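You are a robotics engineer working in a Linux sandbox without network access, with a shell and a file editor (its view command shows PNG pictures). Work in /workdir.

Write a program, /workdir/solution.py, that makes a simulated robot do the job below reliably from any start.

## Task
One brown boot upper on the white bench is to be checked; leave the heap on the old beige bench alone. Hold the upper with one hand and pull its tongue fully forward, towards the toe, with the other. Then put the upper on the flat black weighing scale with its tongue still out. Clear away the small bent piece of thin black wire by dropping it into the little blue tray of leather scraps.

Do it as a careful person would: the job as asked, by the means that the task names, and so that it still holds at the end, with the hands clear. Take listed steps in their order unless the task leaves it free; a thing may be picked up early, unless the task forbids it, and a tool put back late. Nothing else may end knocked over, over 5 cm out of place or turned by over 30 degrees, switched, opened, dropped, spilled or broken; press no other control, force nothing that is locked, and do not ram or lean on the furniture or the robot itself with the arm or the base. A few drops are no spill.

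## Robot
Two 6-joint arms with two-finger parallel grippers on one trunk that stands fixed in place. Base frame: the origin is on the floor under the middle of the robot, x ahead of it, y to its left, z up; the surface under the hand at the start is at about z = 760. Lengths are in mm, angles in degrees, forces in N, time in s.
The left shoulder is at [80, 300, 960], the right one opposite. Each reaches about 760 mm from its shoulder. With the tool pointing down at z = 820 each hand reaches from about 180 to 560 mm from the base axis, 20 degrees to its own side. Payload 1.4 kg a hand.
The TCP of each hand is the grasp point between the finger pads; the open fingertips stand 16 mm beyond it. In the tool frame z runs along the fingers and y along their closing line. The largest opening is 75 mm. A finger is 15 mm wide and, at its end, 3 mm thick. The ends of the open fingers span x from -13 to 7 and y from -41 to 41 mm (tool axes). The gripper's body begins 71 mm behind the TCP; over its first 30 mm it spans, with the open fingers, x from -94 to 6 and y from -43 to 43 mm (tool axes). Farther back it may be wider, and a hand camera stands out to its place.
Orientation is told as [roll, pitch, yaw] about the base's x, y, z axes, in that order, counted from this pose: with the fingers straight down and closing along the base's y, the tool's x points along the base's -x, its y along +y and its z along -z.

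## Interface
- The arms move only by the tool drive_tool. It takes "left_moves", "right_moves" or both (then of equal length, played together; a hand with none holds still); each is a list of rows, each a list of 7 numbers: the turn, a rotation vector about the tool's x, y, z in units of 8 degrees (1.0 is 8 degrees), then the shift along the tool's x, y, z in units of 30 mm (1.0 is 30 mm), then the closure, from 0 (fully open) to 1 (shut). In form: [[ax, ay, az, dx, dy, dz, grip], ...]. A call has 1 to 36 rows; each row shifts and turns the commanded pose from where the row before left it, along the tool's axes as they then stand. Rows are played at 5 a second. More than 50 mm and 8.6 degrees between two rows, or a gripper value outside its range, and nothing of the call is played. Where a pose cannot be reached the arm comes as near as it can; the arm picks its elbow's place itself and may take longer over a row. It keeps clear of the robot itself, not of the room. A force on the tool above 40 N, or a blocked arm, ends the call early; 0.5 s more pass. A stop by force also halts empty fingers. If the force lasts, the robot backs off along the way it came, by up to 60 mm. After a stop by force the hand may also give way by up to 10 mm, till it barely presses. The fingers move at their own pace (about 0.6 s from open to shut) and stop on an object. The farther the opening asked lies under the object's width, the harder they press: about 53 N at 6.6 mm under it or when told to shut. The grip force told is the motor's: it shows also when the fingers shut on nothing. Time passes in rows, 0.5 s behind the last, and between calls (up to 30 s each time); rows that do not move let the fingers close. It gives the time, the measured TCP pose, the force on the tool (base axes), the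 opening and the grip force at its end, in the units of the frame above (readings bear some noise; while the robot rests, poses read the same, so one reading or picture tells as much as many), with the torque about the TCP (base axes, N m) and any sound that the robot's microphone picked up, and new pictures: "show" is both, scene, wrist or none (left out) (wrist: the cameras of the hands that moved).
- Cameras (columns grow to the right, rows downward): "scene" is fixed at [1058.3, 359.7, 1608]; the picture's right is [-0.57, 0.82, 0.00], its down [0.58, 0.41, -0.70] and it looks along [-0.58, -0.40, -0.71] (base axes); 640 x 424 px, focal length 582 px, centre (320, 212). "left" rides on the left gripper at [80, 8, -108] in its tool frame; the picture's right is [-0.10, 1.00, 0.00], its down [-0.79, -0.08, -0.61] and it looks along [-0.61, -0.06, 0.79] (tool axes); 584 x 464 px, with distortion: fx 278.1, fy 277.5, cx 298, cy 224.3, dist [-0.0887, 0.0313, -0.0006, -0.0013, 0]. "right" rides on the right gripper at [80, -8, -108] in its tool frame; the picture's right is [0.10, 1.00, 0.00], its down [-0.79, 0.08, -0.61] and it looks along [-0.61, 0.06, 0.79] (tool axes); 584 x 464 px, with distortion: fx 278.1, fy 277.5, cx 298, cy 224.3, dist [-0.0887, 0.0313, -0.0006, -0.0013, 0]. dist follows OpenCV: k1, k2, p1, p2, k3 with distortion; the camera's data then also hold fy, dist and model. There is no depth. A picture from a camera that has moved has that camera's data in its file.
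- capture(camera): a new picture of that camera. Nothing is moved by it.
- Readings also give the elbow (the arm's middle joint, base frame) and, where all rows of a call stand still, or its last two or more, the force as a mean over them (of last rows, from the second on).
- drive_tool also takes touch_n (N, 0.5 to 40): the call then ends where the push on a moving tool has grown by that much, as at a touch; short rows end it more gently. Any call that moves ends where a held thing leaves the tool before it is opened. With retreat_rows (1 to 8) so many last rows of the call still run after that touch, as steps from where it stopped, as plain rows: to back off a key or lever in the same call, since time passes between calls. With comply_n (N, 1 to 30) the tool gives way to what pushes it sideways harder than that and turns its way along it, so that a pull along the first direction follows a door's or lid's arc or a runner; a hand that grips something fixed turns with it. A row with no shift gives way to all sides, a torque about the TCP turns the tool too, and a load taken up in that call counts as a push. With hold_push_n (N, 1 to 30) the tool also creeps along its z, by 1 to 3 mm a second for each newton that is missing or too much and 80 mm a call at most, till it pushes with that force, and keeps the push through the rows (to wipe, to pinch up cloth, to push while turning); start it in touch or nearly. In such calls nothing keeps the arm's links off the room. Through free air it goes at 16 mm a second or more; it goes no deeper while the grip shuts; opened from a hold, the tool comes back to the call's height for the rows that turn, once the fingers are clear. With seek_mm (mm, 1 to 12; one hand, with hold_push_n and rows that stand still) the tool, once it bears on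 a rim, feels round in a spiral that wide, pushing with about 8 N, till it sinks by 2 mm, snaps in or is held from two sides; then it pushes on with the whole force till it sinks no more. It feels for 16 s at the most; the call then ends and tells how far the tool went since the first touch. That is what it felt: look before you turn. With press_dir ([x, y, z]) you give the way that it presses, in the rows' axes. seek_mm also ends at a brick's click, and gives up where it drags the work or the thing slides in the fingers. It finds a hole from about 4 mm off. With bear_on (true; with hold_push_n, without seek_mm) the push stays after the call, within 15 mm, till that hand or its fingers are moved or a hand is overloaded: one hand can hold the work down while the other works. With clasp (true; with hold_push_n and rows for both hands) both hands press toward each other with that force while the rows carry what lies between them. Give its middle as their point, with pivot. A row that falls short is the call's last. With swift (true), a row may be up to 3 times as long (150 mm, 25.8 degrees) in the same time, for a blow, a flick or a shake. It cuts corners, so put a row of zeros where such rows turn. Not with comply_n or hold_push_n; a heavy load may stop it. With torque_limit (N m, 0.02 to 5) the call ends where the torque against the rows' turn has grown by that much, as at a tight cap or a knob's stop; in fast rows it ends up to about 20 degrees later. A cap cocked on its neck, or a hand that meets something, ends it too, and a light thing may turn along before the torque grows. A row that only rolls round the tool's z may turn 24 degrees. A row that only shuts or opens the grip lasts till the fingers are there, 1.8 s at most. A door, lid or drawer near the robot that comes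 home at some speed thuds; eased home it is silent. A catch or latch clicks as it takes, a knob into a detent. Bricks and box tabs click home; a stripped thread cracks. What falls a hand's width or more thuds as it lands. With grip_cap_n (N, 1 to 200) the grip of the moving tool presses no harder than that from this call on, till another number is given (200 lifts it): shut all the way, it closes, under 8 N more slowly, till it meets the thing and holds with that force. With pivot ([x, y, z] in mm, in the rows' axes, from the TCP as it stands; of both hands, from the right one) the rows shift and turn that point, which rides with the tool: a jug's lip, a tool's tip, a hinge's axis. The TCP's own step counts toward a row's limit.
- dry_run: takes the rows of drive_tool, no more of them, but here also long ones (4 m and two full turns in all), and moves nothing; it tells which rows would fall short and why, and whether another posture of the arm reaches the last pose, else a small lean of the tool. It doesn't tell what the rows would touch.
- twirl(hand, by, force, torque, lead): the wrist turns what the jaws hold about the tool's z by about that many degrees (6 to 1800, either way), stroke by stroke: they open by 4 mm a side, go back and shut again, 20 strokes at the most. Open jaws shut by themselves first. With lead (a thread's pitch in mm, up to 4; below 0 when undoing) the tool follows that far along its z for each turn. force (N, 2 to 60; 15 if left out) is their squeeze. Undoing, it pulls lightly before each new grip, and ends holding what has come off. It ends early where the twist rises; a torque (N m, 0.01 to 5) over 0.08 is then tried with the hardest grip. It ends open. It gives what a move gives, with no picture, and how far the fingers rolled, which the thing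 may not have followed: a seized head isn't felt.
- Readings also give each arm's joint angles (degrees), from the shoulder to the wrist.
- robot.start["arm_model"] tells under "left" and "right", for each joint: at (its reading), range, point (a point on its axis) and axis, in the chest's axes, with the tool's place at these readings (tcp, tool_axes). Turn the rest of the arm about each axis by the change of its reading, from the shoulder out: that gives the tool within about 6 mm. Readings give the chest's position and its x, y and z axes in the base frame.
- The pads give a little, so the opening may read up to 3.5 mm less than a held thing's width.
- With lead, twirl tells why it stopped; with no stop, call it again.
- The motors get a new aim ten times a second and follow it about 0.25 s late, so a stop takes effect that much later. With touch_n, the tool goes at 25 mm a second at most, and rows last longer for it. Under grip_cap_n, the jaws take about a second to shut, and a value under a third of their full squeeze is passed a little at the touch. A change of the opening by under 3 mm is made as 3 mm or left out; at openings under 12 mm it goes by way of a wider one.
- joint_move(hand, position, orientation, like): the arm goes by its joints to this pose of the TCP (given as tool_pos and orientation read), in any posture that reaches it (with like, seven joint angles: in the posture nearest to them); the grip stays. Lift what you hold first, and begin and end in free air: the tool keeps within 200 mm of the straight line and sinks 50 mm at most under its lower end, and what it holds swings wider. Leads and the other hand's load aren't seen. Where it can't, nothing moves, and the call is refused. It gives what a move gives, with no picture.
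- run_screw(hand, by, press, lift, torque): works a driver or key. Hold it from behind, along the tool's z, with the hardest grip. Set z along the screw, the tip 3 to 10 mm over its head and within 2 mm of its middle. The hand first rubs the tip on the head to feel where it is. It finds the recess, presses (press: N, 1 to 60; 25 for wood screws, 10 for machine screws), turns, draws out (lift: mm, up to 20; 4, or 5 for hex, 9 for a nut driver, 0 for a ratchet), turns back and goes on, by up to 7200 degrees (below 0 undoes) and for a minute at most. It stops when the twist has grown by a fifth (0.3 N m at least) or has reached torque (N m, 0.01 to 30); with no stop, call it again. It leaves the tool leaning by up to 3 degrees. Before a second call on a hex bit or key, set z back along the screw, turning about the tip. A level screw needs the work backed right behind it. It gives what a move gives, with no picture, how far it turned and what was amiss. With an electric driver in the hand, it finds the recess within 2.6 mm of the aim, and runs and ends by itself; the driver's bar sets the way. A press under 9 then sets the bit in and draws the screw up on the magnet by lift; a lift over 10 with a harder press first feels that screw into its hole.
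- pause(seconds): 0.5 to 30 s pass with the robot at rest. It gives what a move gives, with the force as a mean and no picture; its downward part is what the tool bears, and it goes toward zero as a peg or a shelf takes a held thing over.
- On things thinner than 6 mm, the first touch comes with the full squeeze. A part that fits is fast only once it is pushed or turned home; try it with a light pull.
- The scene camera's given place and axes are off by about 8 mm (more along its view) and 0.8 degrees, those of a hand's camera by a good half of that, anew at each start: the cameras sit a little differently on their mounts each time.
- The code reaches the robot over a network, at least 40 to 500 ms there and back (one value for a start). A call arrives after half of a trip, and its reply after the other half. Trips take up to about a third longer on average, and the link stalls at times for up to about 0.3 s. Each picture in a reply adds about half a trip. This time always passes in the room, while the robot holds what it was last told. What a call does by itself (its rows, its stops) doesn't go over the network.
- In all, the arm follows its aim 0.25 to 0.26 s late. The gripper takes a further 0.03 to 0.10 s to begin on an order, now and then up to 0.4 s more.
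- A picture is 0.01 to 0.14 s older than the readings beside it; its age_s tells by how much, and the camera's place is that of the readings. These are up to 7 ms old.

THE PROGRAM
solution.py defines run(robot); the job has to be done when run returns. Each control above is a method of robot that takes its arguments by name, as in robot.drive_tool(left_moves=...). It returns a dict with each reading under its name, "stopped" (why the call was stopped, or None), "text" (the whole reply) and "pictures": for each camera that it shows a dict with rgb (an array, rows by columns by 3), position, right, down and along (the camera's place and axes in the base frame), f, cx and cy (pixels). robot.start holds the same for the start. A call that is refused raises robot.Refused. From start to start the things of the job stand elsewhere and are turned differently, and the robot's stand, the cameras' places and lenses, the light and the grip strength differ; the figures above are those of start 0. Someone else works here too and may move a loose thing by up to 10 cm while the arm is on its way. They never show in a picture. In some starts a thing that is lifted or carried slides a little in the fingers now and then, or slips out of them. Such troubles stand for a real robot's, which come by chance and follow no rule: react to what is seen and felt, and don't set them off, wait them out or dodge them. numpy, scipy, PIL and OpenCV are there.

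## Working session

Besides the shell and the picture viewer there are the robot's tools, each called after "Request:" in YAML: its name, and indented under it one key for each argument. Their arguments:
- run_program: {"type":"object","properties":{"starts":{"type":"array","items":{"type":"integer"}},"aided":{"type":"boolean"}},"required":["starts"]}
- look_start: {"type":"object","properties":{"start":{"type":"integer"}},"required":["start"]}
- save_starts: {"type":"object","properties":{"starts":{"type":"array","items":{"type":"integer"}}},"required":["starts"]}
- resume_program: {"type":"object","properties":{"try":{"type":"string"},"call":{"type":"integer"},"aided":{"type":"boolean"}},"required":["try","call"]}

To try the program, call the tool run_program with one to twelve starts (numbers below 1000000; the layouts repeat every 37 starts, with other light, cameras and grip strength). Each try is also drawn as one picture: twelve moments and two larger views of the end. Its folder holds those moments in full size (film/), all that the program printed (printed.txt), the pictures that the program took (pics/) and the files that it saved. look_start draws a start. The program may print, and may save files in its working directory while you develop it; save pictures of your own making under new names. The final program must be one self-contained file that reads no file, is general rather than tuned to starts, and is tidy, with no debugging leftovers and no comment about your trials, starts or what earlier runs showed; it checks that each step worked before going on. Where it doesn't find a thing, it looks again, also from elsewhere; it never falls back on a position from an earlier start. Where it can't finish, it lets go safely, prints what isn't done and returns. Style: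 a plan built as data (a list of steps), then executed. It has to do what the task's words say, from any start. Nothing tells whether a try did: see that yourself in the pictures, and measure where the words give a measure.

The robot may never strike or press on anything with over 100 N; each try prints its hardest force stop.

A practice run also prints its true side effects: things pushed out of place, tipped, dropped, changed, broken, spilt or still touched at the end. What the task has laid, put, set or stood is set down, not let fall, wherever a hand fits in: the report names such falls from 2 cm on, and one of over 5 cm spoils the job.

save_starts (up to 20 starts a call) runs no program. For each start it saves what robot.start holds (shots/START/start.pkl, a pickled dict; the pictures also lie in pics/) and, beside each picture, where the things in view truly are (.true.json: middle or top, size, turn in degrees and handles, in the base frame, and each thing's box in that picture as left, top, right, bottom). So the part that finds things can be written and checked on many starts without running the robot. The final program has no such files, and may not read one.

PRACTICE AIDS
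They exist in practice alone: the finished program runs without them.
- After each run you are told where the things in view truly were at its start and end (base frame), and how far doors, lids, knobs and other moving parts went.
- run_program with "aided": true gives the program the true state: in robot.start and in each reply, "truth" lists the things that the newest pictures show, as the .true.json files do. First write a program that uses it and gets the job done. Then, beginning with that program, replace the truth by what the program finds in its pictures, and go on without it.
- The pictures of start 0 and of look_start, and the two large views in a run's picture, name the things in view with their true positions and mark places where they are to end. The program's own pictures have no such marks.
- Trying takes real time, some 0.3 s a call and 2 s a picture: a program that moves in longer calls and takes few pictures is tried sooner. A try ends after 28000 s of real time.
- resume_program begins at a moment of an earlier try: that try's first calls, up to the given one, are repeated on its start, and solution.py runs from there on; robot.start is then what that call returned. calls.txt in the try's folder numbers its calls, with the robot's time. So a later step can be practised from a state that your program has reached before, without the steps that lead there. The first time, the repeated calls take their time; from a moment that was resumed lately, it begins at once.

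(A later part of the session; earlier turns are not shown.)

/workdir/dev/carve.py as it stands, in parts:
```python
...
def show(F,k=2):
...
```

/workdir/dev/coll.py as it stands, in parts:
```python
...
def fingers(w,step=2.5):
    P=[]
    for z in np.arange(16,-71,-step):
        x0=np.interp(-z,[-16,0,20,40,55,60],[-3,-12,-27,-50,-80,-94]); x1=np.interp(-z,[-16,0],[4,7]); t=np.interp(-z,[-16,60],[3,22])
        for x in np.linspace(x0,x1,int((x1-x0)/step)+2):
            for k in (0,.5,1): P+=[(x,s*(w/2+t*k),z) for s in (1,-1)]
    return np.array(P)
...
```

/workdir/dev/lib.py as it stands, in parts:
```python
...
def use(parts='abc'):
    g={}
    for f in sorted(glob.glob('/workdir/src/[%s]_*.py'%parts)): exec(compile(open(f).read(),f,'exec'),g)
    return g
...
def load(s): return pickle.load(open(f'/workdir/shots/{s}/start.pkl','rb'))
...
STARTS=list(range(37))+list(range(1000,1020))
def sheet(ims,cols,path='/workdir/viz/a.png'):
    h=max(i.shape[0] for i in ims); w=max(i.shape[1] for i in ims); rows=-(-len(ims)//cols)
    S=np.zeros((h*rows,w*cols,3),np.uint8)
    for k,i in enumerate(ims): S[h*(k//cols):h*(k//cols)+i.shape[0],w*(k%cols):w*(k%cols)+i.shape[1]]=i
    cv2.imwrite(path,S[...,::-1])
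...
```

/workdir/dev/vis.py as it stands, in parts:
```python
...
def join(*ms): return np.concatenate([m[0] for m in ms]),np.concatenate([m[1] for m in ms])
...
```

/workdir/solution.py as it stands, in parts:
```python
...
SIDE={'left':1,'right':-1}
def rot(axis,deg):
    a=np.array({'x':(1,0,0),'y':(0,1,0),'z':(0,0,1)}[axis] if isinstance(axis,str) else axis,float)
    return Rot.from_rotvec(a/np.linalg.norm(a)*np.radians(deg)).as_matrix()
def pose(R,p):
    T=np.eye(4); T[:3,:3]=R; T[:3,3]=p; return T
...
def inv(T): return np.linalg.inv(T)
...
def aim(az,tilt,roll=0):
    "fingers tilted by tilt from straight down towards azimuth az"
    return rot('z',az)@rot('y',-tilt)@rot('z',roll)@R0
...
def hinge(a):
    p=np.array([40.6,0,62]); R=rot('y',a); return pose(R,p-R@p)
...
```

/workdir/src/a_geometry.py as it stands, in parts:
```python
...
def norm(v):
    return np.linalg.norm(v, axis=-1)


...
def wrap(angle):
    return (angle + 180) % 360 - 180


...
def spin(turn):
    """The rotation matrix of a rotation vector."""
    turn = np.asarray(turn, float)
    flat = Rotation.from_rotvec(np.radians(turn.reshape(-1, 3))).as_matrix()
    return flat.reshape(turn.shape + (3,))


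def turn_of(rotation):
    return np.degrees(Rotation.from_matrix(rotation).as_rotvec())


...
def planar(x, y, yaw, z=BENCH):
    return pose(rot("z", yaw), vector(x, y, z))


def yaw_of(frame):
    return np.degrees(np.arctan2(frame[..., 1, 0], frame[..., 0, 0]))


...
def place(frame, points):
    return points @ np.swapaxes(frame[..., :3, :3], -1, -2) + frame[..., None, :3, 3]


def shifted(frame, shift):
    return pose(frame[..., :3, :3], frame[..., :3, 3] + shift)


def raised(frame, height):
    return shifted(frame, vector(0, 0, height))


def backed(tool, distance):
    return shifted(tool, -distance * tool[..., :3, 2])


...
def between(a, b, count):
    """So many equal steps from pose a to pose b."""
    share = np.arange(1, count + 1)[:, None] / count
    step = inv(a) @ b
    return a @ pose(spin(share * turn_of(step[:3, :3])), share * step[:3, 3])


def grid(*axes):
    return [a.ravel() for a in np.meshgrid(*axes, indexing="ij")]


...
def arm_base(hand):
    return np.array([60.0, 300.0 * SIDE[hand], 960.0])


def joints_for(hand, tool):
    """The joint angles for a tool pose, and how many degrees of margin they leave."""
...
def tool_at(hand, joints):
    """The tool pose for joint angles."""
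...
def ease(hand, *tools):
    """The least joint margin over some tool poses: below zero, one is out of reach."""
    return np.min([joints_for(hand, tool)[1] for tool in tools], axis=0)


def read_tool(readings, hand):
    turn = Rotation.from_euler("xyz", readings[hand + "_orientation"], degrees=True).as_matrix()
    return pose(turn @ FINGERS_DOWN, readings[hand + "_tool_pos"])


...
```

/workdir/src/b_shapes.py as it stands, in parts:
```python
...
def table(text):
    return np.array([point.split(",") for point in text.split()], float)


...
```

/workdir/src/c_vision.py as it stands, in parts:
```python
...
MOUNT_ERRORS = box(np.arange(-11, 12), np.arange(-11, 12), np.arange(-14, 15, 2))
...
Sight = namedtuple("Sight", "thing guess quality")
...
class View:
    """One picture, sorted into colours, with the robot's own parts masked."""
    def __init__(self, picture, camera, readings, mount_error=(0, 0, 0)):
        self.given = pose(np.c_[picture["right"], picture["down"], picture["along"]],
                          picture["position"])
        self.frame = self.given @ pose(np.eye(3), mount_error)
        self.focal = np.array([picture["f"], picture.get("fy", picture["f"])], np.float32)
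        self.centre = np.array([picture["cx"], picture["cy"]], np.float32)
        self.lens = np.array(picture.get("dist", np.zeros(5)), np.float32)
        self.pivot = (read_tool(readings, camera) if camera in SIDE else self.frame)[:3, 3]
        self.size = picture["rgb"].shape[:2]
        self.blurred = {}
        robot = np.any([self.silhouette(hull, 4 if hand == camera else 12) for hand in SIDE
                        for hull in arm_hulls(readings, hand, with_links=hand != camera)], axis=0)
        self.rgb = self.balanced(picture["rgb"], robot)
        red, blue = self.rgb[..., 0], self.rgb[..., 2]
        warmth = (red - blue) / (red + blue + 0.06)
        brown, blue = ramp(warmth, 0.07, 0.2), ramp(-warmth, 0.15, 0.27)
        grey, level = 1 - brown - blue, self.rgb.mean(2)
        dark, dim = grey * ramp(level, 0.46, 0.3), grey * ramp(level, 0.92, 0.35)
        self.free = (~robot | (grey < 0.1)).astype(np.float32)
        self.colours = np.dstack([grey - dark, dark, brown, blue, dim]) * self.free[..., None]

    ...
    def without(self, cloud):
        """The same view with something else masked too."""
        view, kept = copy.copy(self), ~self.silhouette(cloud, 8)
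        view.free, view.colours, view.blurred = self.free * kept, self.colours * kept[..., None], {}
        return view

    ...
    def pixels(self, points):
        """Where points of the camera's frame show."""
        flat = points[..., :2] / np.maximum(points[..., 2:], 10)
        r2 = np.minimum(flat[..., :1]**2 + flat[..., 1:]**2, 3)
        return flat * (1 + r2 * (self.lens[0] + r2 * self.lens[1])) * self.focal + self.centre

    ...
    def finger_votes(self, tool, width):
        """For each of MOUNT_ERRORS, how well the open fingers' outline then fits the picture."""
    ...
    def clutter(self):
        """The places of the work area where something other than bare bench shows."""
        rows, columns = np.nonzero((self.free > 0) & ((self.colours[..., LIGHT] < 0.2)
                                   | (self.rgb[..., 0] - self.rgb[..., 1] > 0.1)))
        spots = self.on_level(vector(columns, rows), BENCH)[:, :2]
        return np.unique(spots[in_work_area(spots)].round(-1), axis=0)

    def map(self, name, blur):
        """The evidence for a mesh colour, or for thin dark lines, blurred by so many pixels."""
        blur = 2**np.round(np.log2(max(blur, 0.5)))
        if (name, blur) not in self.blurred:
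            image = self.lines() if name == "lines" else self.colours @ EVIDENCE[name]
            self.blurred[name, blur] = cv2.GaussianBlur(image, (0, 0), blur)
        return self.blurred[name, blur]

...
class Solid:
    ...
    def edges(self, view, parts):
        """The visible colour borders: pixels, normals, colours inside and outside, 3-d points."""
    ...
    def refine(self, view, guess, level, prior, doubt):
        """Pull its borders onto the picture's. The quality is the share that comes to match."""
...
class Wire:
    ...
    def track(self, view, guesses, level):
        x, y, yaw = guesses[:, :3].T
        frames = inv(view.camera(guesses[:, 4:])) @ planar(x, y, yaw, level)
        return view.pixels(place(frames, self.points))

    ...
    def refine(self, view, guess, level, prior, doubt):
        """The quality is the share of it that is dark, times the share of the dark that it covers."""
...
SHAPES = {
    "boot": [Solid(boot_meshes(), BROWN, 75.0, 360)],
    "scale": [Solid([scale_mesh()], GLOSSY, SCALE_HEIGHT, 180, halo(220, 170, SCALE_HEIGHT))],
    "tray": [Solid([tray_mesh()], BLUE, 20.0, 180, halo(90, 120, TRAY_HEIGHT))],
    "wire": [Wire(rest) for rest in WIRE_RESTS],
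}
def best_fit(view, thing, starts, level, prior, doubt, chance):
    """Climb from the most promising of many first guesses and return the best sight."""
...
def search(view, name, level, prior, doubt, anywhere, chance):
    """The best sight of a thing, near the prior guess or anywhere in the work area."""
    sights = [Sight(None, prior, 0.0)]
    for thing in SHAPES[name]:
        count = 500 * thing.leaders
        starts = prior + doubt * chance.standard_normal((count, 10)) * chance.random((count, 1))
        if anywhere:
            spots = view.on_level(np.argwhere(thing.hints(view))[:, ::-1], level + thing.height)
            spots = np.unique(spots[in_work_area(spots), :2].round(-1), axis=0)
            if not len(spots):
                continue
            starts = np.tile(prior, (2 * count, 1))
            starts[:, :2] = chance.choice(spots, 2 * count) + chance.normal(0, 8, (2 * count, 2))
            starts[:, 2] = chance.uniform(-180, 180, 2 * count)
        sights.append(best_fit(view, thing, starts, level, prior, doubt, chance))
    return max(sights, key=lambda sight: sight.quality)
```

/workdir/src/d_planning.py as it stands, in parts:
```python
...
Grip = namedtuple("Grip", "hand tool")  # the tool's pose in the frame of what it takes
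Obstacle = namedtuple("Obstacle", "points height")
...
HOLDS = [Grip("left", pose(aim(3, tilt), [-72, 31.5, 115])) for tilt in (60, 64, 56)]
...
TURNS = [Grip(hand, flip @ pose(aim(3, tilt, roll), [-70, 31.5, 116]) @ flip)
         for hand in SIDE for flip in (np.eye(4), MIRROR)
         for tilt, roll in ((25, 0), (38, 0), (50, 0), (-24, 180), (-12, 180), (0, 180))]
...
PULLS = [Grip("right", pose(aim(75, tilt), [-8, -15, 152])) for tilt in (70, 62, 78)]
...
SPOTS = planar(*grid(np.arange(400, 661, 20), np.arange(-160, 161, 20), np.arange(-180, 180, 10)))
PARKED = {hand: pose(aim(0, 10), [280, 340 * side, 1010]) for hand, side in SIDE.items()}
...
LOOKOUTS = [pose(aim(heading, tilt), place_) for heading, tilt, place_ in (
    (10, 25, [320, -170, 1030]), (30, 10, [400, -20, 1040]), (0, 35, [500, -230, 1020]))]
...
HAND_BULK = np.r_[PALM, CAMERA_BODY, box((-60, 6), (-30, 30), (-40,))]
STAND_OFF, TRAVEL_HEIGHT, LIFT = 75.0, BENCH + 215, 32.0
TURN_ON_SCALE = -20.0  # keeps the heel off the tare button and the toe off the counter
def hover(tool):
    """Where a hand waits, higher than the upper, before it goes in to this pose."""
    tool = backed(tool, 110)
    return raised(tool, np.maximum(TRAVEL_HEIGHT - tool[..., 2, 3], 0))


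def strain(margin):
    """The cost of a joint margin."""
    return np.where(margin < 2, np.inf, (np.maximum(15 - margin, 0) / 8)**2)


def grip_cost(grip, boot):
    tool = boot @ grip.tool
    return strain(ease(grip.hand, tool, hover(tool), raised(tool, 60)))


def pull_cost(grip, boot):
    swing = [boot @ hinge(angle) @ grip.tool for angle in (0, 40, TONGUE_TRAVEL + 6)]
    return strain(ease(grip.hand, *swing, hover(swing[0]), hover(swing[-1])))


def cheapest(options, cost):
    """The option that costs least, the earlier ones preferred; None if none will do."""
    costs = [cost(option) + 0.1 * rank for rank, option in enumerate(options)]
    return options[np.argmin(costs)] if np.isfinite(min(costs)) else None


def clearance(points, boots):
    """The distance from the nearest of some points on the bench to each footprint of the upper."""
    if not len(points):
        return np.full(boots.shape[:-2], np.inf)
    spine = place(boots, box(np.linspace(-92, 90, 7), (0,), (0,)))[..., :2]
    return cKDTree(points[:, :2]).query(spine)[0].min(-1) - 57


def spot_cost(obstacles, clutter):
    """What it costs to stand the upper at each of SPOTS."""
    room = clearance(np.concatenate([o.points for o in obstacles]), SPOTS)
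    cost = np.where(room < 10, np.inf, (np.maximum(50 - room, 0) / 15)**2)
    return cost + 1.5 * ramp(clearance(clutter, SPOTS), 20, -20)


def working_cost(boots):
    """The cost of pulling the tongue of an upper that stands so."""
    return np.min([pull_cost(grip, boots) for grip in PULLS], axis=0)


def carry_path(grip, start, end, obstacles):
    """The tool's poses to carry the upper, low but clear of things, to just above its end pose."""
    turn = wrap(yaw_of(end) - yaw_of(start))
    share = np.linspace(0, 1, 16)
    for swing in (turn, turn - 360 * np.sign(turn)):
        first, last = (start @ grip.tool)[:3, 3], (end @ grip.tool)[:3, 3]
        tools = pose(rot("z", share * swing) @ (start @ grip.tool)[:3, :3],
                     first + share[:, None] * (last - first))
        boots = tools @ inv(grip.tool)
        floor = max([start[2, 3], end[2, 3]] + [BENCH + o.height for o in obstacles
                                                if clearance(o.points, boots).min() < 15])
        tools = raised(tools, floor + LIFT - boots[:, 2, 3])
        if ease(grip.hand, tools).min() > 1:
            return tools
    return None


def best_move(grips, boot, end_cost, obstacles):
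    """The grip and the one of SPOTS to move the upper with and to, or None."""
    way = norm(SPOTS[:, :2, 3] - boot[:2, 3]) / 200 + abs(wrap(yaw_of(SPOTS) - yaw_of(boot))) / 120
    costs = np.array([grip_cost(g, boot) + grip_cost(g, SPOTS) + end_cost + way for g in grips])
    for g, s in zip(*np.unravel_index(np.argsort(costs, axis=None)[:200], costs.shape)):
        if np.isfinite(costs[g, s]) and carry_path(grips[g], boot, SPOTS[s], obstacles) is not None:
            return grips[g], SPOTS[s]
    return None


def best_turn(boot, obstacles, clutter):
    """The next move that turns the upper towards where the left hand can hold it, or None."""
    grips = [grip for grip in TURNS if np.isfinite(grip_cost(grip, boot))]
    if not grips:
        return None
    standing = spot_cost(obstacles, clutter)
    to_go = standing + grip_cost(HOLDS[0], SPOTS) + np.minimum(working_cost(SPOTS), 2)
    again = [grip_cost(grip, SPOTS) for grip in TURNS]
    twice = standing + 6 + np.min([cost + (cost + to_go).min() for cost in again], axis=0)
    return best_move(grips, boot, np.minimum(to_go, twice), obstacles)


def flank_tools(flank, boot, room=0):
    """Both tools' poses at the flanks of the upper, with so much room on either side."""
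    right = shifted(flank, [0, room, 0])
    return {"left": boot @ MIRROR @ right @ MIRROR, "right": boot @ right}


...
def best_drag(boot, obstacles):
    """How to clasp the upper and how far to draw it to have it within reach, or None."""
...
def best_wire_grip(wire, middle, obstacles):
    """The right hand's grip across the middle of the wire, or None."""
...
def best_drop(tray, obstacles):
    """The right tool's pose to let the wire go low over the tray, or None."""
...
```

```bash
cd /workdir; cat > src/e_moving.py <<'EOF'
# ----------------------------------------------------------------------------------------------
# Moving
# ----------------------------------------------------------------------------------------------

ROWS_A_CALL, ROW_SHIFT, ROW_TURN = 36, 30.0, 8.0
FULL_SQUEEZE = 200


class Setback(Exception):
    """Something went otherwise than planned: the job lets go, looks again and goes on."""


def biased(tool, bias):
    return pose(spin(bias[3:]) @ tool[..., :3, :3], tool[..., :3, 3] + bias[:3])


def apart(a, b):
    """One measure of how far two poses differ, a degree counting as 1.5 mm."""
    distance, angle = gap(a, b)
    return max(distance, 1.5 * angle)


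class Arms:
    """Both arms. Their poses are the readings, corrected by the bias that their cameras show."""

    def __init__(self, robot):
        self.robot, self.readings = robot, robot.start
        self.bias = {hand: np.zeros(6) for hand in SIDE}
        self.closure = {hand: 0.0 for hand in SIDE}

    def tool(self, hand):
        return biased(read_tool(self.readings, hand), self.bias[hand])

    def width(self, hand):
        return self.readings[hand + "_width"]

    def reaches(self, hand, tool):
        return ease(hand, biased(tool, -self.bias[hand])) > -3

    def play(self, rows, **options):
        """Play each hand's rows, of six numbers, with its fingers as they were last set."""
        for first in range(0, max(map(len, rows.values())), ROWS_A_CALL):
            moves = {hand + "_moves": [[*map(float, row), self.closure[hand]]
                                       for row in rows[hand][first:first + ROWS_A_CALL]]
                     for hand in rows}
            self.readings = self.robot.drive_tool(**moves, **options)
            if self.readings["stopped"]:
                raise Setback(f"a move was stopped ({self.readings['stopped']})")

    def follow(self, paths, pace, **options):
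        """Lead hands through equally long lists of poses, at so many mm a row."""
        rows = {hand: [] for hand in paths}
        here = {hand: read_tool(self.readings, hand) for hand in paths}
        for tools in zip(*paths.values()):
            there = {hand: biased(tool, -self.bias[hand]) for hand, tool in zip(paths, tools)}
            distance, angle = np.max([gap(here[hand], there[hand]) for hand in paths], axis=0)
            count = 1 + int(max(distance, 5 * angle) / pace)
            for hand in paths:
                poses = np.r_[[here[hand]], between(here[hand], there[hand], count)]
                steps = inv(poses[:-1]) @ poses[1:]
                rows[hand].extend(np.c_[turn_of(steps[:, :3, :3]) / ROW_TURN,
                                        steps[:, :3, 3] / ROW_SHIFT])
            here = there
        self.play(rows, **options)

    def settle(self, goals, pace=15, within=2.5):
        """Go straight to the goals, and make up for what the soft joints leave undone."""
        for attempt in range(6):
            self.follow({hand: [goal] for hand, goal in goals.items()}, pace)
            miss = max(apart(self.tool(hand), goal) for hand, goal in goals.items())
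            if miss < within or (attempt > 0 and miss > 25):
                break
        if miss > within + 10:
            raise Setback("a hand did not get to its place")

    def travel(self, hand, goal):
        """Go by the joints, in a low arch, from one high pose to another."""
        if apart(self.tool(hand), goal) < 15:
            return
        ends = np.array([self.tool(hand), goal])
        first, last = joints_for(hand, biased(ends, -self.bias[hand]))[0]
        share = np.linspace(0, 1, 9)[1:]
        path = biased(tool_at(hand, first + share[:, None] * (last - first)), self.bias[hand])
        arch = min(40, gap(*ends)[0] / 5) * np.sin(np.pi * share)
        self.follow({hand: raised(path, arch)}, 35)
        self.settle({hand: goal}, within=8)

    def set_width(self, hand, width, squeeze=FULL_SQUEEZE):
        self.closure[hand] = 1 - width / FULL_OPENING
        self.play({hand: np.zeros((3, 6))}, grip_cap_n=squeeze)

    def touch_down(self, hand):
        """Sink till the hand, or what it holds, bears lightly on what is below."""
        down = -self.tool(hand)[2, :3]
        for _ in range(4):
            height = self.tool(hand)[2, 3]
            self.play({hand: np.zeros((8, 6))}, hold_push_n=3, press_dir=down.tolist())
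            if height - self.tool(hand)[2, 3] < 12:
                return
        raise Setback("nothing was felt below the hand")

    def withdraw(self, hand):
        """Back out along the fingers, then rise above everything."""
        tool = self.tool(hand)
        if tool[2, 3] < TRAVEL_HEIGHT - 20:
            self.follow({hand: [backed(tool, STAND_OFF), hover(tool)]}, 15)

    def park(self, hand):
        self.withdraw(hand)
        self.travel(hand, PARKED[hand])
EOF
cat > src/f_world.py <<'EOF'
# ----------------------------------------------------------------------------------------------
# Keeping track of the things
# ----------------------------------------------------------------------------------------------

CAMERAS = ("scene", "left", "right")
SURE = {"boot": 0.42, "scale": 0.5, "tray": 0.4, "wire": 0.78}  # the quality that is believed
FOOTPRINTS = {"scale": (220, 170, SCALE_HEIGHT), "tray": (90, 120, TRAY_HEIGHT),
              "wire": (60, 35, 27)}
# The doubt about a guess: its first four numbers, and the bias of the camera.
UNKNOWN, NEARBY, IN_HAND = [1e3, 1e3, 1e4, 8], [60, 60, 15, 8], [10, 10, 5, 8]
HAND_DOUBT, SCENE_DOUBT = [0.01, 0.01, 15, 3, 3, 0.01], [0.01] * 6


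class World:
    """What the cameras have shown. Places are told as the hand that looked last would go to them."""

    def __init__(self, robot, arms):
        self.robot, self.arms = robot, arms
        self.sights, self.seen_by = {}, {}
        self.scene_bias = np.zeros(6)
        self.clutter = np.zeros((0, 2))
        self.votes = {hand: [np.zeros(len(MOUNT_ERRORS))] for hand in SIDE}
        self.chance = np.random.default_rng(0)

    def level(self, name):
        """The height of what a thing stands on."""
        if name == "boot" and {"boot", "scale"} <= set(self.sights):
            offset = self.sights["boot"].guess[:2] - self.sights["scale"].guess[:2]
            return BENCH + SCALE_HEIGHT * (abs(offset) < [110, 85]).all()
        return BENCH

    def frame(self, name):
        if name == "tongue":
            return self.frame("boot") @ hinge(self.tongue_angle())
        return planar(*self.sights[name].guess[:3], self.level(name))

    def tongue_angle(self):
        return self.sights["boot"].guess[3]

    def expect(self, name, frame):
        """Take a thing to have been moved to this pose."""
        self.sights[name].guess[:3] = *frame[:2, 3], yaw_of(frame)

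    def obstacles(self, but=None):
        return [Obstacle(place(self.frame(name), box(np.linspace(-length, length, 20) / 2,
                                                     np.linspace(-width, width, 16) / 2, (0,))), high)
                for name, (length, width, high) in FOOTPRINTS.items()
                if name in self.sights and name != but]

    def boot_cloud(self):
        body, tongue = (mesh.quads[::7, 0] for mesh in SHAPES["boot"][0].meshes)
        return np.r_[place(self.frame("boot"), body), place(self.frame("tongue"), tongue),
                     place(self.frame("boot"), body * [1.05, 1.1, 0])]

    def view(self, camera):
        """A new picture. Those of a hand also show how its camera sits."""
        picture, readings = self.robot.capture(camera=camera)["pictures"][camera], self.arms.readings
        if camera not in SIDE:
            return View(picture, camera, readings)
        odds = 150 * np.mean(self.votes[camera], 0) - norm(MOUNT_ERRORS / [3.3, 3.5, 5])**2 / 2
        view = View(picture, camera, readings, MOUNT_ERRORS[np.argmax(odds)])
        if self.arms.width(camera) > 25:
            self.votes[camera].append(view.finger_votes(read_tool(readings, camera),
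                                                        self.arms.width(camera)))
        return view

    def fit(self, name, view, doubt, level=None):
        """The best sight of a thing in a view, by more than one search if it is in doubt."""
        on_hand = view.name in SIDE
        bias = self.arms.bias[view.name] if on_hand else self.scene_bias
        known = self.sights[name].guess[:4] if name in self.sights else [600, 0, 0, 0]
        if name == "scale" and "boot" in self.sights:
            view = view.without(self.boot_cloud() - bias[:3])
        doubts = np.r_[doubt, HAND_DOUBT if on_hand else SCENE_DOUBT]
        best = Sight(None, None, -1)
        for _ in range(2):
            sight = search(view, name, level or self.level(name), np.r_[known, bias], doubts,
                           doubt is UNKNOWN, self.chance)
            best = max(best, sight, key=lambda s: s.quality)
            if not 0.1 < best.quality < SURE[name] + 0.1:
                break
        return best

    def spot(self, name, view, doubt=NEARBY):
        """Look for a thing in a view, and note it and the camera's bias if it shows."""
        sight = self.fit(name, view, doubt)
        if sight.quality < SURE[name]:
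            return False
        self.sights[name], self.seen_by[name] = sight, view.name
        if view.name in SIDE:
            self.arms.bias[view.name] = sight.guess[4:].copy()
        return True

    def look(self, name, camera, doubt=NEARBY):
        return self.spot(name, self.view(camera), doubt)

    def align_scene(self):
        """Shift what the scene camera tells so that it shows the upper where a hand has it."""
        sight = self.fit("boot", self.view("scene"), NEARBY)
        offset = (self.sights["boot"].guess - sight.guess)[:3]
        if sight.quality < SURE["boot"] or norm(offset[:2]) > 80 or abs(wrap(offset[2])) > 15:
            return
        self.scene_bias[:2] += offset[:2]
        for name, camera in self.seen_by.items():
            if camera == "scene" and name != "boot":
                self.sights[name].guess[:2] += offset[:2]

    def scan(self, names, cameras):
        """Look for things all over the pictures of some cameras; return those not found."""
        for camera in cameras:
            if names:
                view = self.view(camera)
                names = [name for name in names if not self.spot(name, view, UNKNOWN)]
        return names

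    def find(self, names):
        """Find things with the hands free, if need be from more places; return those not found."""
        names = self.scan(names, CAMERAS)
        for hand, flip in (("right", np.eye(4)), ("left", MIRROR)):
            for lookout in LOOKOUTS:
                if names:
                    self.arms.travel(hand, flip @ lookout @ flip)
                    names = self.scan(names, (hand, "scene"))
                    if not names or lookout is LOOKOUTS[-1]:
                        self.arms.park(hand)
        for name in names:
            self.sights.pop(name, None), self.seen_by.pop(name, None)
        return names

    def note_clutter(self):
        view = self.view("scene").without(self.boot_cloud() - self.scene_bias[:3])
        self.clutter = view.clutter() + self.scene_bias[:2]
EOF
cat > src/g_job.py <<'EOF'
# ----------------------------------------------------------------------------------------------
# The job
# ----------------------------------------------------------------------------------------------

# How far the fingers open for a thing, how hard they squeeze it, and how wide they then stand.
Pinch = namedtuple("Pinch", "opening squeeze least most")
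PINCHES = {"boot": Pinch(40, FULL_SQUEEZE, 3, 16), "tongue": Pinch(60, 20, 6, 34),
           "wire": Pinch(50, FULL_SQUEEZE, -1, 12)}
TONGUE_OUT = 68.0
PAN_CENTRE = 18.0  # ahead of the middle of the scale


class Job:
    def __init__(self, robot):
        self.arms = Arms(robot)
        self.world = World(robot, self.arms)
        self.held = None  # the grip on the upper
        self.shunned = []  # grips that failed where the upper stands now
        self.wire_state = "lying"

    # Shared by the steps

    def aim_at(self, part, grips):
        """The hands' goals, each from a new look with its own camera."""
        name, goals = "boot" if part == "tongue" else part, {}
        for hand, tool in grips:
            if not self.world.look(name, hand):
                raise Setback(f"the {hand} hand does not see the {part} where it was")
            goals[hand] = self.world.frame(part) @ tool
        return goals

    def approach(self, part, grips, opening, distances):
        """Bring hands nearer and nearer to their grips, aiming anew at each distance."""
        for hand, tool in grips:
            self.arms.travel(hand, hover(self.world.frame(part) @ tool))
            self.arms.set_width(hand, opening)
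        goals = self.aim_at(part, grips)
        if part == "boot":
            self.world.align_scene()
        for distance in distances:
            for _ in range(3):
                if not all(self.arms.reaches(hand, goal) for hand, goal in goals.items()):
                    raise Setback(f"the {part} is out of reach")
                self.arms.settle({hand: backed(goal, distance) for hand, goal in goals.items()})
                before, goals = goals, self.aim_at(part, grips)
                change = max(apart(before[hand], goals[hand]) for hand in goals)
                if change > 25 + distance / 5:
                    raise Setback(f"the {part} has moved")
                if change < 4 + distance / 10:
                    break
        return goals

    def shut_on(self, part, hand):
        self.arms.set_width(hand, 0, PINCHES[part].squeeze)
        if not self.is_pinching(part, hand):
            raise Setback(f"the {hand} hand missed the {part}")

    def is_pinching(self, part, hand):
        return PINCHES[part].least < self.arms.width(hand) < PINCHES[part].most

    def take_upper(self, grip):
        self.shunned.append(grip)
        self.approach("boot", [grip], PINCHES["boot"].opening, (STAND_OFF, 0))
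        self.shut_on("boot", grip.hand)
        self.held, self.shunned = grip, []
        self.note_standing()

    def note_standing(self):
        """See how the held upper stands, and how it sits in the fingers."""
        hand = self.held.hand
        self.world.look("boot", hand, IN_HAND)
        self.held = Grip(hand, inv(self.world.frame("boot")) @ self.arms.tool(hand))
        self.world.align_scene()

    def note_hanging(self):
        """See how the lifted upper sits in the fingers."""
        hand = self.held.hand
        if not self.is_pinching("boot", hand):
            raise Setback("the upper slipped out")
        boot = self.arms.tool(hand) @ inv(self.held.tool)
        self.world.expect("boot", boot)
        sight = self.world.fit("boot", self.world.view(hand), IN_HAND, boot[2, 3])
        if sight.quality > SURE["boot"]:
            tool = biased(read_tool(self.arms.readings, hand), sight.guess[4:])
            self.held = Grip(hand, inv(planar(*sight.guess[:3], boot[2, 3])) @ tool)

    def carry_upper(self, end):
        """Lift the held upper a little, carry it and set it down, still held."""
        hand, start = self.held.hand, self.world.frame("boot")
        self.arms.settle({hand: raised(self.arms.tool(hand), LIFT)}, pace=10, within=6)
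        self.note_hanging()
        path = carry_path(self.held, start, end, self.world.obstacles(), margin=-3)
        if path is None:
            raise Setback("there is no way to carry the upper")
        for leg in np.array_split(path, 4):
            self.arms.follow({hand: leg}, 15)
            self.note_hanging()
        self.arms.settle({hand: raised(end, 15) @ self.held.tool}, pace=10, within=5)
        self.set_down()
        self.note_standing()

    def set_down(self):
        hand = self.held.hand
        self.arms.touch_down(hand)
        self.world.expect("boot", self.arms.tool(hand) @ inv(self.held.tool))

    def let_go(self):
        """Open the hand that holds the upper, and take it away."""
        hand, self.held = self.held.hand, None
        self.arms.set_width(hand, PINCHES["boot"].opening)
        self.arms.park(hand)

    def usable(self, grips):
        return [grip for grip in grips if not any(grip is other for other in self.shunned)]

    def best_hold(self):
        return cheapest(self.usable(HOLDS), lambda grip: grip_cost(grip, self.world.frame("boot")))

    def draw_nearer(self, flank, shift):
        """Clasp the upper between both shut hands and slide it over the bench."""
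        grips = [Grip(*item) for item in flank_tools(flank, np.eye(4), 22).items()]
        goals = self.approach("boot", grips, 0, (STAND_OFF,))
        self.arms.settle(goals, within=4)
        across = {hand: side * self.world.frame("boot")[:3, 1] for hand, side in SIDE.items()}
        self.arms.follow({hand: [shifted(goals[hand], 22 * across[hand])] for hand in SIDE}, 10)
        clasp = dict(clasp=True, hold_push_n=6)
        self.arms.play(dict.fromkeys(SIDE, np.zeros((15, 6))), **clasp)
        ends = {hand: shifted(self.arms.tool(hand), shift) for hand in SIDE}
        for _ in range(3):
            span = gap(*map(self.arms.tool, SIDE))[0]
            left = np.mean([ends[hand] - self.arms.tool(hand) for hand in SIDE], 0)[:3, 3]
            if span < 70 or norm(left) < 10:
                break
            left *= min(1, 160 / norm(left))
            self.arms.follow({hand: [shifted(self.arms.tool(hand), left)] for hand in SIDE}, 12,
                             **clasp)
        self.arms.follow({hand: [shifted(self.arms.tool(hand), [0, 0, 8] - 50 * across[hand])]
                          for hand in SIDE}, 12)
        for hand in SIDE:
            self.arms.park(hand)
        self.shunned = []

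    def place_on_scale(self):
        """The pose that the upper is to have."""
        x, y, yaw = self.world.sights["scale"].guess[:3]
        return (planar(x, y, wrap(2 * yaw) / 2, BENCH + SCALE_HEIGHT)
                @ planar(PAN_CENTRE, 0, TURN_ON_SCALE, 0))

    # The steps, each with its check

    def survey(self):
        self.world.find(["boot", "scale", "tray", "wire"])
        if "boot" in self.world.sights:
            self.world.note_clutter()

    def upper_and_scale_found(self):
        return {"boot", "scale"} <= set(self.world.sights)

    def fetch_upper(self):
        boot, obstacles = self.world.frame("boot"), self.world.obstacles()
        turn = best_turn(self.usable(TURNS), boot, obstacles, self.world.clutter)
        if turn:
            self.take_upper(turn[0])
            self.carry_upper(turn[1])
            self.let_go()
        else:
            drag = best_drag(boot, obstacles)
            if drag is None:
                raise Setback("the upper is out of reach")
            self.draw_nearer(*drag)
        if self.world.find(["boot"]):
            raise Setback("the upper is not to be seen")

    def upper_in_reach(self):
        return self.best_hold() is not None

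    def hold_upper(self):
        self.take_upper(self.best_hold())

    def upper_held(self):
        return self.held is not None and self.is_pinching("boot", "left")

    def present_tongue(self):
        obstacles = self.world.obstacles()
        costs = spot_cost(obstacles, self.world.clutter) + working_cost(SPOTS)
        move = best_move([self.held], self.world.frame("boot"), costs, obstacles)
        if move is None:
            raise Setback("there is no place to work on the upper")
        self.carry_upper(move[1])

    def tongue_in_reach(self):
        return self.tongue_out() or working_cost(self.world.frame("boot")) < 1.5

    def pull_tongue(self):
        grip = cheapest(PULLS, lambda grip: pull_cost(grip, self.world.frame("boot")))
        if grip is None:
            raise Setback("the tongue is out of reach")
        self.approach("tongue", [grip], PINCHES["tongue"].opening, (STAND_OFF, 0))
        self.shut_on("tongue", "right")
        pinch = inv(self.world.frame("tongue")) @ self.arms.tool("right")
        angles = np.linspace(self.world.tongue_angle(), TONGUE_TRAVEL + 7, 13)[1:]
        for leg in np.split(self.world.frame("boot") @ hinge(angles) @ pinch, [5, 9, 11]):
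            self.arms.follow({"right": leg}, 12)
        self.world.sights["boot"].guess[3] = TONGUE_TRAVEL
        self.arms.set_width("right", 45)
        self.arms.park("right")
        self.note_standing()

    def tongue_out(self):
        return self.world.tongue_angle() > TONGUE_OUT

    def weigh_upper(self):
        self.world.look("scale", "scene")
        self.carry_upper(self.place_on_scale())
        self.world.look("scale", "scene")

    def upper_on_scale(self):
        distance, angle = gap(self.world.frame("boot"), self.place_on_scale())
        return distance < (18 if self.held else 35) and angle < 15

    def release_upper(self):
        self.let_go()
        self.world.look("boot", "scene")

    def upper_done(self):
        return (self.upper_and_scale_found() and self.held is None and self.upper_on_scale()
                and self.tongue_out())

    def find_wire(self):
        self.world.find(["tray", "wire"])

    def wire_and_tray_found(self):
        return {"tray", "wire"} <= set(self.world.sights)

    def pick_wire(self):
        middle = self.world.sights["wire"].thing.points[19] * [1, 1, 0]
        grip = best_wire_grip(self.world.frame("wire"), middle, self.world.obstacles(but="wire"))
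        if grip is None:
            raise Setback("the wire is out of reach")
        goal = self.approach("wire", [grip], PINCHES["wire"].opening, (STAND_OFF, 35))["right"]
        self.arms.settle({"right": raised(goal, 12)})
        self.arms.touch_down("right")
        self.shut_on("wire", "right")
        self.arms.settle({"right": raised(self.arms.tool("right"), 70)}, within=8)
        self.world.view("right")
        self.wire_state = "held"

    def wire_held(self):
        return self.wire_state == "held"

    def drop_wire(self):
        self.world.look("tray", "scene")
        tray = self.world.frame("tray")
        self.arms.travel("right", tray_lookout(tray))
        if not self.world.look("tray", "right"):
            raise Setback("the right hand does not see the tray where it was")
        drop = best_drop(self.world.frame("tray"), self.world.obstacles(but="wire"))
        if drop is None:
            raise Setback("the tray is out of reach")
        self.arms.settle({"right": raised(drop, 35)}, within=8)
        self.world.look("tray", "right")
        drop = best_drop(self.world.frame("tray"), self.world.obstacles(but="wire"))
        self.arms.settle({"right": drop}, within=5)
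        self.arms.set_width("right", 40)
        self.arms.follow({"right": [raised(drop, 40), tray_lookout(tray)]}, 15)
        self.wire_state = "lying"
        if self.world.scan(["wire"], ("right",)):
            self.arms.park("right")
            if self.world.scan(["wire"], ("scene",)):
                self.wire_state = "cleared"

    def wire_done(self):
        return self.wire_state == "cleared"

    def recover(self):
        """Set down what is held, take the hands away and forget where the loose things were."""
        for hand in ("right", "left"):
            try:
                if self.held and self.held.hand == hand:
                    if self.is_pinching("boot", hand):
                        self.set_down()
                    self.let_go()
                elif self.arms.width(hand) < 35 and self.arms.width(hand) > 3:
                    self.arms.set_width(hand, 45)
                self.arms.park(hand)
            except Setback as trouble:
                print(f"While the {hand} hand was taken away, {trouble}.")
        self.world.find(["boot"])


Step = namedtuple("Step", "title action check")
PLAN = [
    [Step("find the upper and the scale", Job.survey, Job.upper_and_scale_found),
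     Step("bring the upper within the left hand's reach", Job.fetch_upper, Job.upper_in_reach),
     Step("hold the upper", Job.hold_upper, Job.upper_held),
     Step("stand it where the right hand reaches the tongue", Job.present_tongue,
          Job.tongue_in_reach),
     Step("pull the tongue fully forward", Job.pull_tongue, Job.tongue_out),
     Step("put the upper on the scale", Job.weigh_upper, Job.upper_on_scale),
     Step("leave it there with its tongue out", Job.release_upper, Job.upper_done)],
    [Step("find the wire and the tray", Job.find_wire, Job.wire_and_tray_found),
     Step("pick up the wire", Job.pick_wire, Job.wire_held),
     Step("drop the wire into the tray", Job.drop_wire, Job.wire_done)],
]
REPEATS, SETBACKS = 4, 3


def carry_out(job, steps):
    """Take each step till its check holds, starting over after a setback. Return those not done."""
    for _ in range(SETBACKS):
        try:
            for number, step in enumerate(steps):
                for _ in range(REPEATS):
                    if steps[-1].check(job) or step.check(job):
                        break
                    step.action(job)
                if not (steps[-1].check(job) or step.check(job)):
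                    raise Setback("the check fails")
            return []
        except Setback as trouble:
            print(f"Setback in '{step.title}': {trouble}.")
            job.recover()
    return steps[number:]


def run(robot):
    job = Job(robot)
    undone = [step.title for steps in PLAN for step in carry_out(job, steps)]
    print("Not done: " + "; ".join(undone) + "." if undone else "All steps are done and checked.")
EOF
python - <<'EOF'
import re
p='/workdir/src/c_vision.py'; s=open(p).read()
s=s.replace("""        self.given = pose(np.c_[picture["right"]""","""        self.name = camera
        self.given = pose(np.c_[picture["right"]""")
s=s.replace("""        sights.append(best_fit(view, thing, starts, level, prior, doubt, chance))
""","""        else:
            sights.append(thing.refine(view, prior, level, prior, doubt))
        sights.append(best_fit(view, thing, starts, level, prior, doubt, chance))
""")
open(p,'w').write(s)
p='/workdir/src/d_planning.py'; s=open(p).read()
s=s.replace("STAND_OFF, TRAVEL_HEIGHT, LIFT = 75.0, BENCH + 215, 32.0","STAND_OFF, TRAVEL_HEIGHT, LIFT = 75.0, BENCH + 215, 26.0")
s=s.replace("return options[np.argmin(costs)] if np.isfinite(min(costs)) else None","return options[np.argmin(costs)] if np.isfinite(costs).any() else None")
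a=s.index("def carry_path"); b=s.index("def best_move")
s=s[:a]+'''def carry_path(grip, start, end, obstacles, margin=1):
    """The tool's poses to carry the upper, low but clear of things, to just above its end pose."""
    turn = wrap(yaw_of(end) - yaw_of(start))
    share = np.linspace(0, 1, 16)
    for swing in (turn, turn - 360 * np.sign(turn)):
        first, last = (start @ grip.tool)[:3, 3], (end @ grip.tool)[:3, 3]
        tools = pose(rot("z", share * swing) @ (start @ grip.tool)[:3, :3],
                     first + share[:, None] * (last - first))
        boots = tools @ inv(grip.tool)
        floor = np.max([0 * share] + [o.height * (clearance(o.points, boots) < 20)
                                      for o in obstacles], axis=0)
        tools = raised(tools, BENCH + ndimage.maximum_filter1d(floor, 3) + LIFT - boots[:, 2, 3])
        if ease(grip.hand, tools).min() > margin:
            return tools
    return None


'''+s[b:]
s=s.replace("def best_turn(boot, obstacles, clutter):","def best_turn(grips, boot, obstacles, clutter):").replace("grips = [grip for grip in TURNS if np.isfinite(grip_cost(grip, boot))]","grips = [grip for grip in grips if np.isfinite(grip_cost(grip, boot))]")
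s+='''

def tray_lookout(tray):
    """Where the right hand has the tray in the middle of its picture."""
    out = tray[:3, 3] - arm_base("right")
    heading = np.degrees(np.arctan2(out[1], out[0]))
    tilt, distance = grid(np.arange(20, 61, 5), np.arange(130, 251, 20))
    tools = aim(heading, tilt)
    tools = pose(tools, tray[:3, 3] + [0, 0, TRAY_HEIGHT] - distance[:, None] * tools[..., 2])
    return tools[np.argmin(strain(ease("right", tools)) + distance / 50 + tilt / 100)]
'''
open(p,'w').write(s)
EOF
cat > dev/z_debug.py <<'EOF'


# ---- development logging ----
import time as _time, json as _json, pickle as _pickle, traceback as _tb
np.set_printoptions(precision=0, suppress=True, linewidth=200)
_L = open("log.txt", "w"); _N = [0, 0]; _T = {}; _R = [None]; _FITS = []
def _log(*a):
    print(*a, file=_L, flush=True)
def _r(v, k=0):
    return "[" + " ".join(f"{x:.{k}f}" for x in np.ravel(v)) + "]"
class _Spy:
    def __init__(s, robot):
        s.r = robot; s.start = robot.start; s.Refused = robot.Refused; s.note(robot.start)
    def note(s, r):
        for t in r.get("truth") or []:
            if t.get("centre", [0, 0])[1] > -480: _T[t["name"]] = t
    def capture(s, camera):
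        r = s.r.capture(camera=camera); s.note(r); _N[0] += 1; _N[1] += 1; return r
    def __getattr__(s, name):
        def call(**kw):
            r = getattr(s.r, name)(**kw); _N[0] += 1
            hs = [h for h in SIDE if h + "_moves" in kw or kw.get("hand") == h]
            opt = {k: v for k, v in kw.items() if not k.endswith("_moves") and k != "press_dir"}
            _log(f"   c{_N[0]} t{r['time']:.0f} n{len(kw.get(hs[0]+'_moves', []))}", *[f"{h[0]}{_r(r[h+'_tool_pos'])}{_r(r[h+'_orientation'])} F{_r(r[h+'_wrist_force'])} w{r[h+'_width']:.1f} m{ease(h, read_tool(r, h)):.0f}" for h in hs], opt or "", r["stopped"] or "", r.get("sound") or "")
            return r
        return call
def _truth(name):
    if name == "boot" and "boot upper" in _T:
        b = _T["boot upper"]; return f"T{_r([*b['centre'][:2], b['yaw'], _T.get('boot tongue', {}).get('now', -1)])} z{b['foot_top_z'][0]-760:.0f} tilt{b['tilt']}"
    k = {"scale": "kitchen scale", "tray": "scrap tray", "wire": "bent wire tie"}.get(name)
    return f"T{_r([*_T[k]['centre'], _T[k]['yaw']])}" if k in _T else ""
def _draw(view, s, level, text):
    im = (255 * np.clip(view.rgb / 1.15, 0, 1)**.75).astype(np.uint8).copy()
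    if s.thing is not None:
        if hasattr(s.thing, "points"): P = s.thing.track(view, s.guess[None], level)[0][::2]; col = (255, 0, 0)
        else: P = s.thing.edges(view, s.thing.parts(view, s.guess, level))[0]; col = (0, 255, 0)
        for p in P.round().astype(int): cv2.circle(im, tuple(p.tolist()), 0, col, -1)
    cv2.putText(im, text, (4, 16), 0, .55, (255, 0, 255), 2); return im
_fit = World.fit
def _fit2(self, name, view, doubt, level=None):
    known = self.sights[name].guess[:4].copy() if name in self.sights else None
    lv = level or self.level(name); t0 = _time.time()
    s = _fit(self, name, view, doubt, level); k = len(_FITS)
    _FITS.append(dict(name=name, cam=view.name, pic=_N[1], known=known, doubt=doubt, level=lv, guess=s.guess.copy(), q=s.quality, frame=view.frame, given=view.given,
                      bias=(self.arms.bias[view.name] if view.name in SIDE else self.scene_bias).copy(), boot=self.sights["boot"].guess.copy() if "boot" in self.sights else None,
                      readings={a: b for a, b in self.arms.readings.items() if a not in ("pictures", "arm_model", "truth")}, truth=dict(_T)))
    _log(f"  f{k} {name}/{view.name} q{s.quality:.2f} {_r(s.guess[:4])} b{_r(s.guess[6:9], 1)} {_truth(name)}", _r((inv(view.given) @ view.frame)[:3, 3]) if view.name in SIDE else "", f"{_time.time()-t0:.0f}s")
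    cv2.imwrite(f"fit_{k:03d}.jpg", _draw(view, s, lv, f"f{k} {name} {s.quality:.2f}")[..., ::-1])
    return s
World.fit = _fit2
def _wrap(cls, name):
    f = getattr(cls, name)
    def g(self, *a, **k):
        _log(f"{name}", *[(_r([x[0, 3], x[1, 3], yaw_of(x)]) if getattr(x, "shape", 0) == (4, 4) else f"{x.hand} {_r(x.tool[:3,3])} z{_r(x.tool[:3,2],2)}" if isinstance(x, Grip) else x if isinstance(x, str) else _r(x) if getattr(x, "shape", 0) == (3,) else "") for x in a])
        try: return f(self, *a, **k)
        except Setback as e:
            if not getattr(e, "told", 0): _log("!! Setback", e); e.told = 1
            raise
    setattr(cls, name, g); return g
for _n in ("take_upper", "carry_upper", "let_go", "draw_nearer", "recover", "shut_on"): _wrap(Job, _n)
PLAN = [[s._replace(action=_wrap(Job, s.action.__name__)) for s in steps] for steps in PLAN]
_run = run
def run(robot):
    try: _run(_Spy(robot))
    except Exception: _log(_tb.format_exc()); raise
    finally: _pickle.dump(_FITS, open("fits.pkl", "wb"))
EOF
cat > dev/build.sh <<'EOF'
#!/bin/bash
# build.sh [debug]
cd /workdir
python - "$1" <<'PY'
import glob,sys
parts=[open(f).read().strip('\n') for f in sorted(glob.glob('/workdir/src/[a-y]_*.py'))]
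s='\n\n\n'.join(parts)+'\n'
if sys.argv[1]: s+=open('/workdir/dev/z_debug.py').read()
compile(s,'solution.py','exec'); open('/workdir/solution.py','w').write(s); print(len(s.split('\n')),'lines')
PY
EOF
chmod +x dev/build.sh; dev/build.sh debug
```

```text
1516 lines
```

```bash
cd /workdir/dev; export OMP_NUM_THREADS=1 OPENBLAS_NUM_THREADS=1; cat > m2.py <<'EOF'
from lib import *
globals().update(use())
ims=[];S=[]
for s in STARTS[::3]:
    st=load(s)
    for h in SIDE:
        v=View(st['pictures'][h],h,st); T=read_tool(st,h); w=st[h+'_width']; q=v.finger_votes(T,w)
        e0=MOUNT_ERRORS[np.argmax(q)]; e=MOUNT_ERRORS[np.argmax(75*q-norm(MOUNT_ERRORS/[3.3,3.5,5])**2/2)]; S.append([*e0,*e,100*q.max(),100*np.median(q)])
        c=table(FINGER_OUTLINE)+[0,w/2,0]; line=np.concatenate([np.linspace(a,b,6)[:-1] for a,b in zip(c,c[1:])]); P=np.r_[line,line*[1,-1,1]]
        im=(255*np.clip(v.rgb[130:300,130:470],0,1)).astype(np.uint8).copy()
        for p in (v.pixels(place(inv(v.given)@T,P)-e)-130).round().astype(int): cv2.circle(im,tuple(p.tolist()),0,(255,0,0),-1)
        cv2.putText(im,f'{s}{h[0]} {q.max():.2f} {e}',(2,12),0,.4,(255,0,255),1); ims.append(im)
print(np.array(S)[:14]); sheet(ims[:16],4)
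EOF
python m2.py
```

```text
[[  0.   -4.   -2.    0.   -4.   -2.   47.1  10.1]
 [  1.   -2.   -2.    1.   -2.   -2.   63.   12.6]
 [ -5.    6.  -12.   -1.    4.    2.   43.1  11.7]
 [  0.    4.   -6.    0.    4.   -4.   61.6  14.5]
 [ -5.    5.  -12.   -4.    1.   -2.   26.4  11.7]
 [  0.   10.    2.    0.    9.    4.   62.6  11.2]
 [  0.    7.  -10.    0.    6.   -8.   46.5  13.1]
 [  1.    5.   -2.    1.    5.   -2.   43.4  11.9]
 [  1.   -4.    0.    1.   -4.    0.   35.   10.5]
 [  2.    1.   12.    2.    1.   10.   38.7  12.1]
 [ -4.   -5.  -10.   -4.   -5.   -8.   27.   15.1]
 [  0.   -3.   -4.    0.   -3.   -2.   62.8  11.2]
 [  1.   -3.    4.    1.   -2.    4.   48.3  10.2]
 [ -2.    3.   -4.   -2.    3.   -4.   59.8  14.2]]
```

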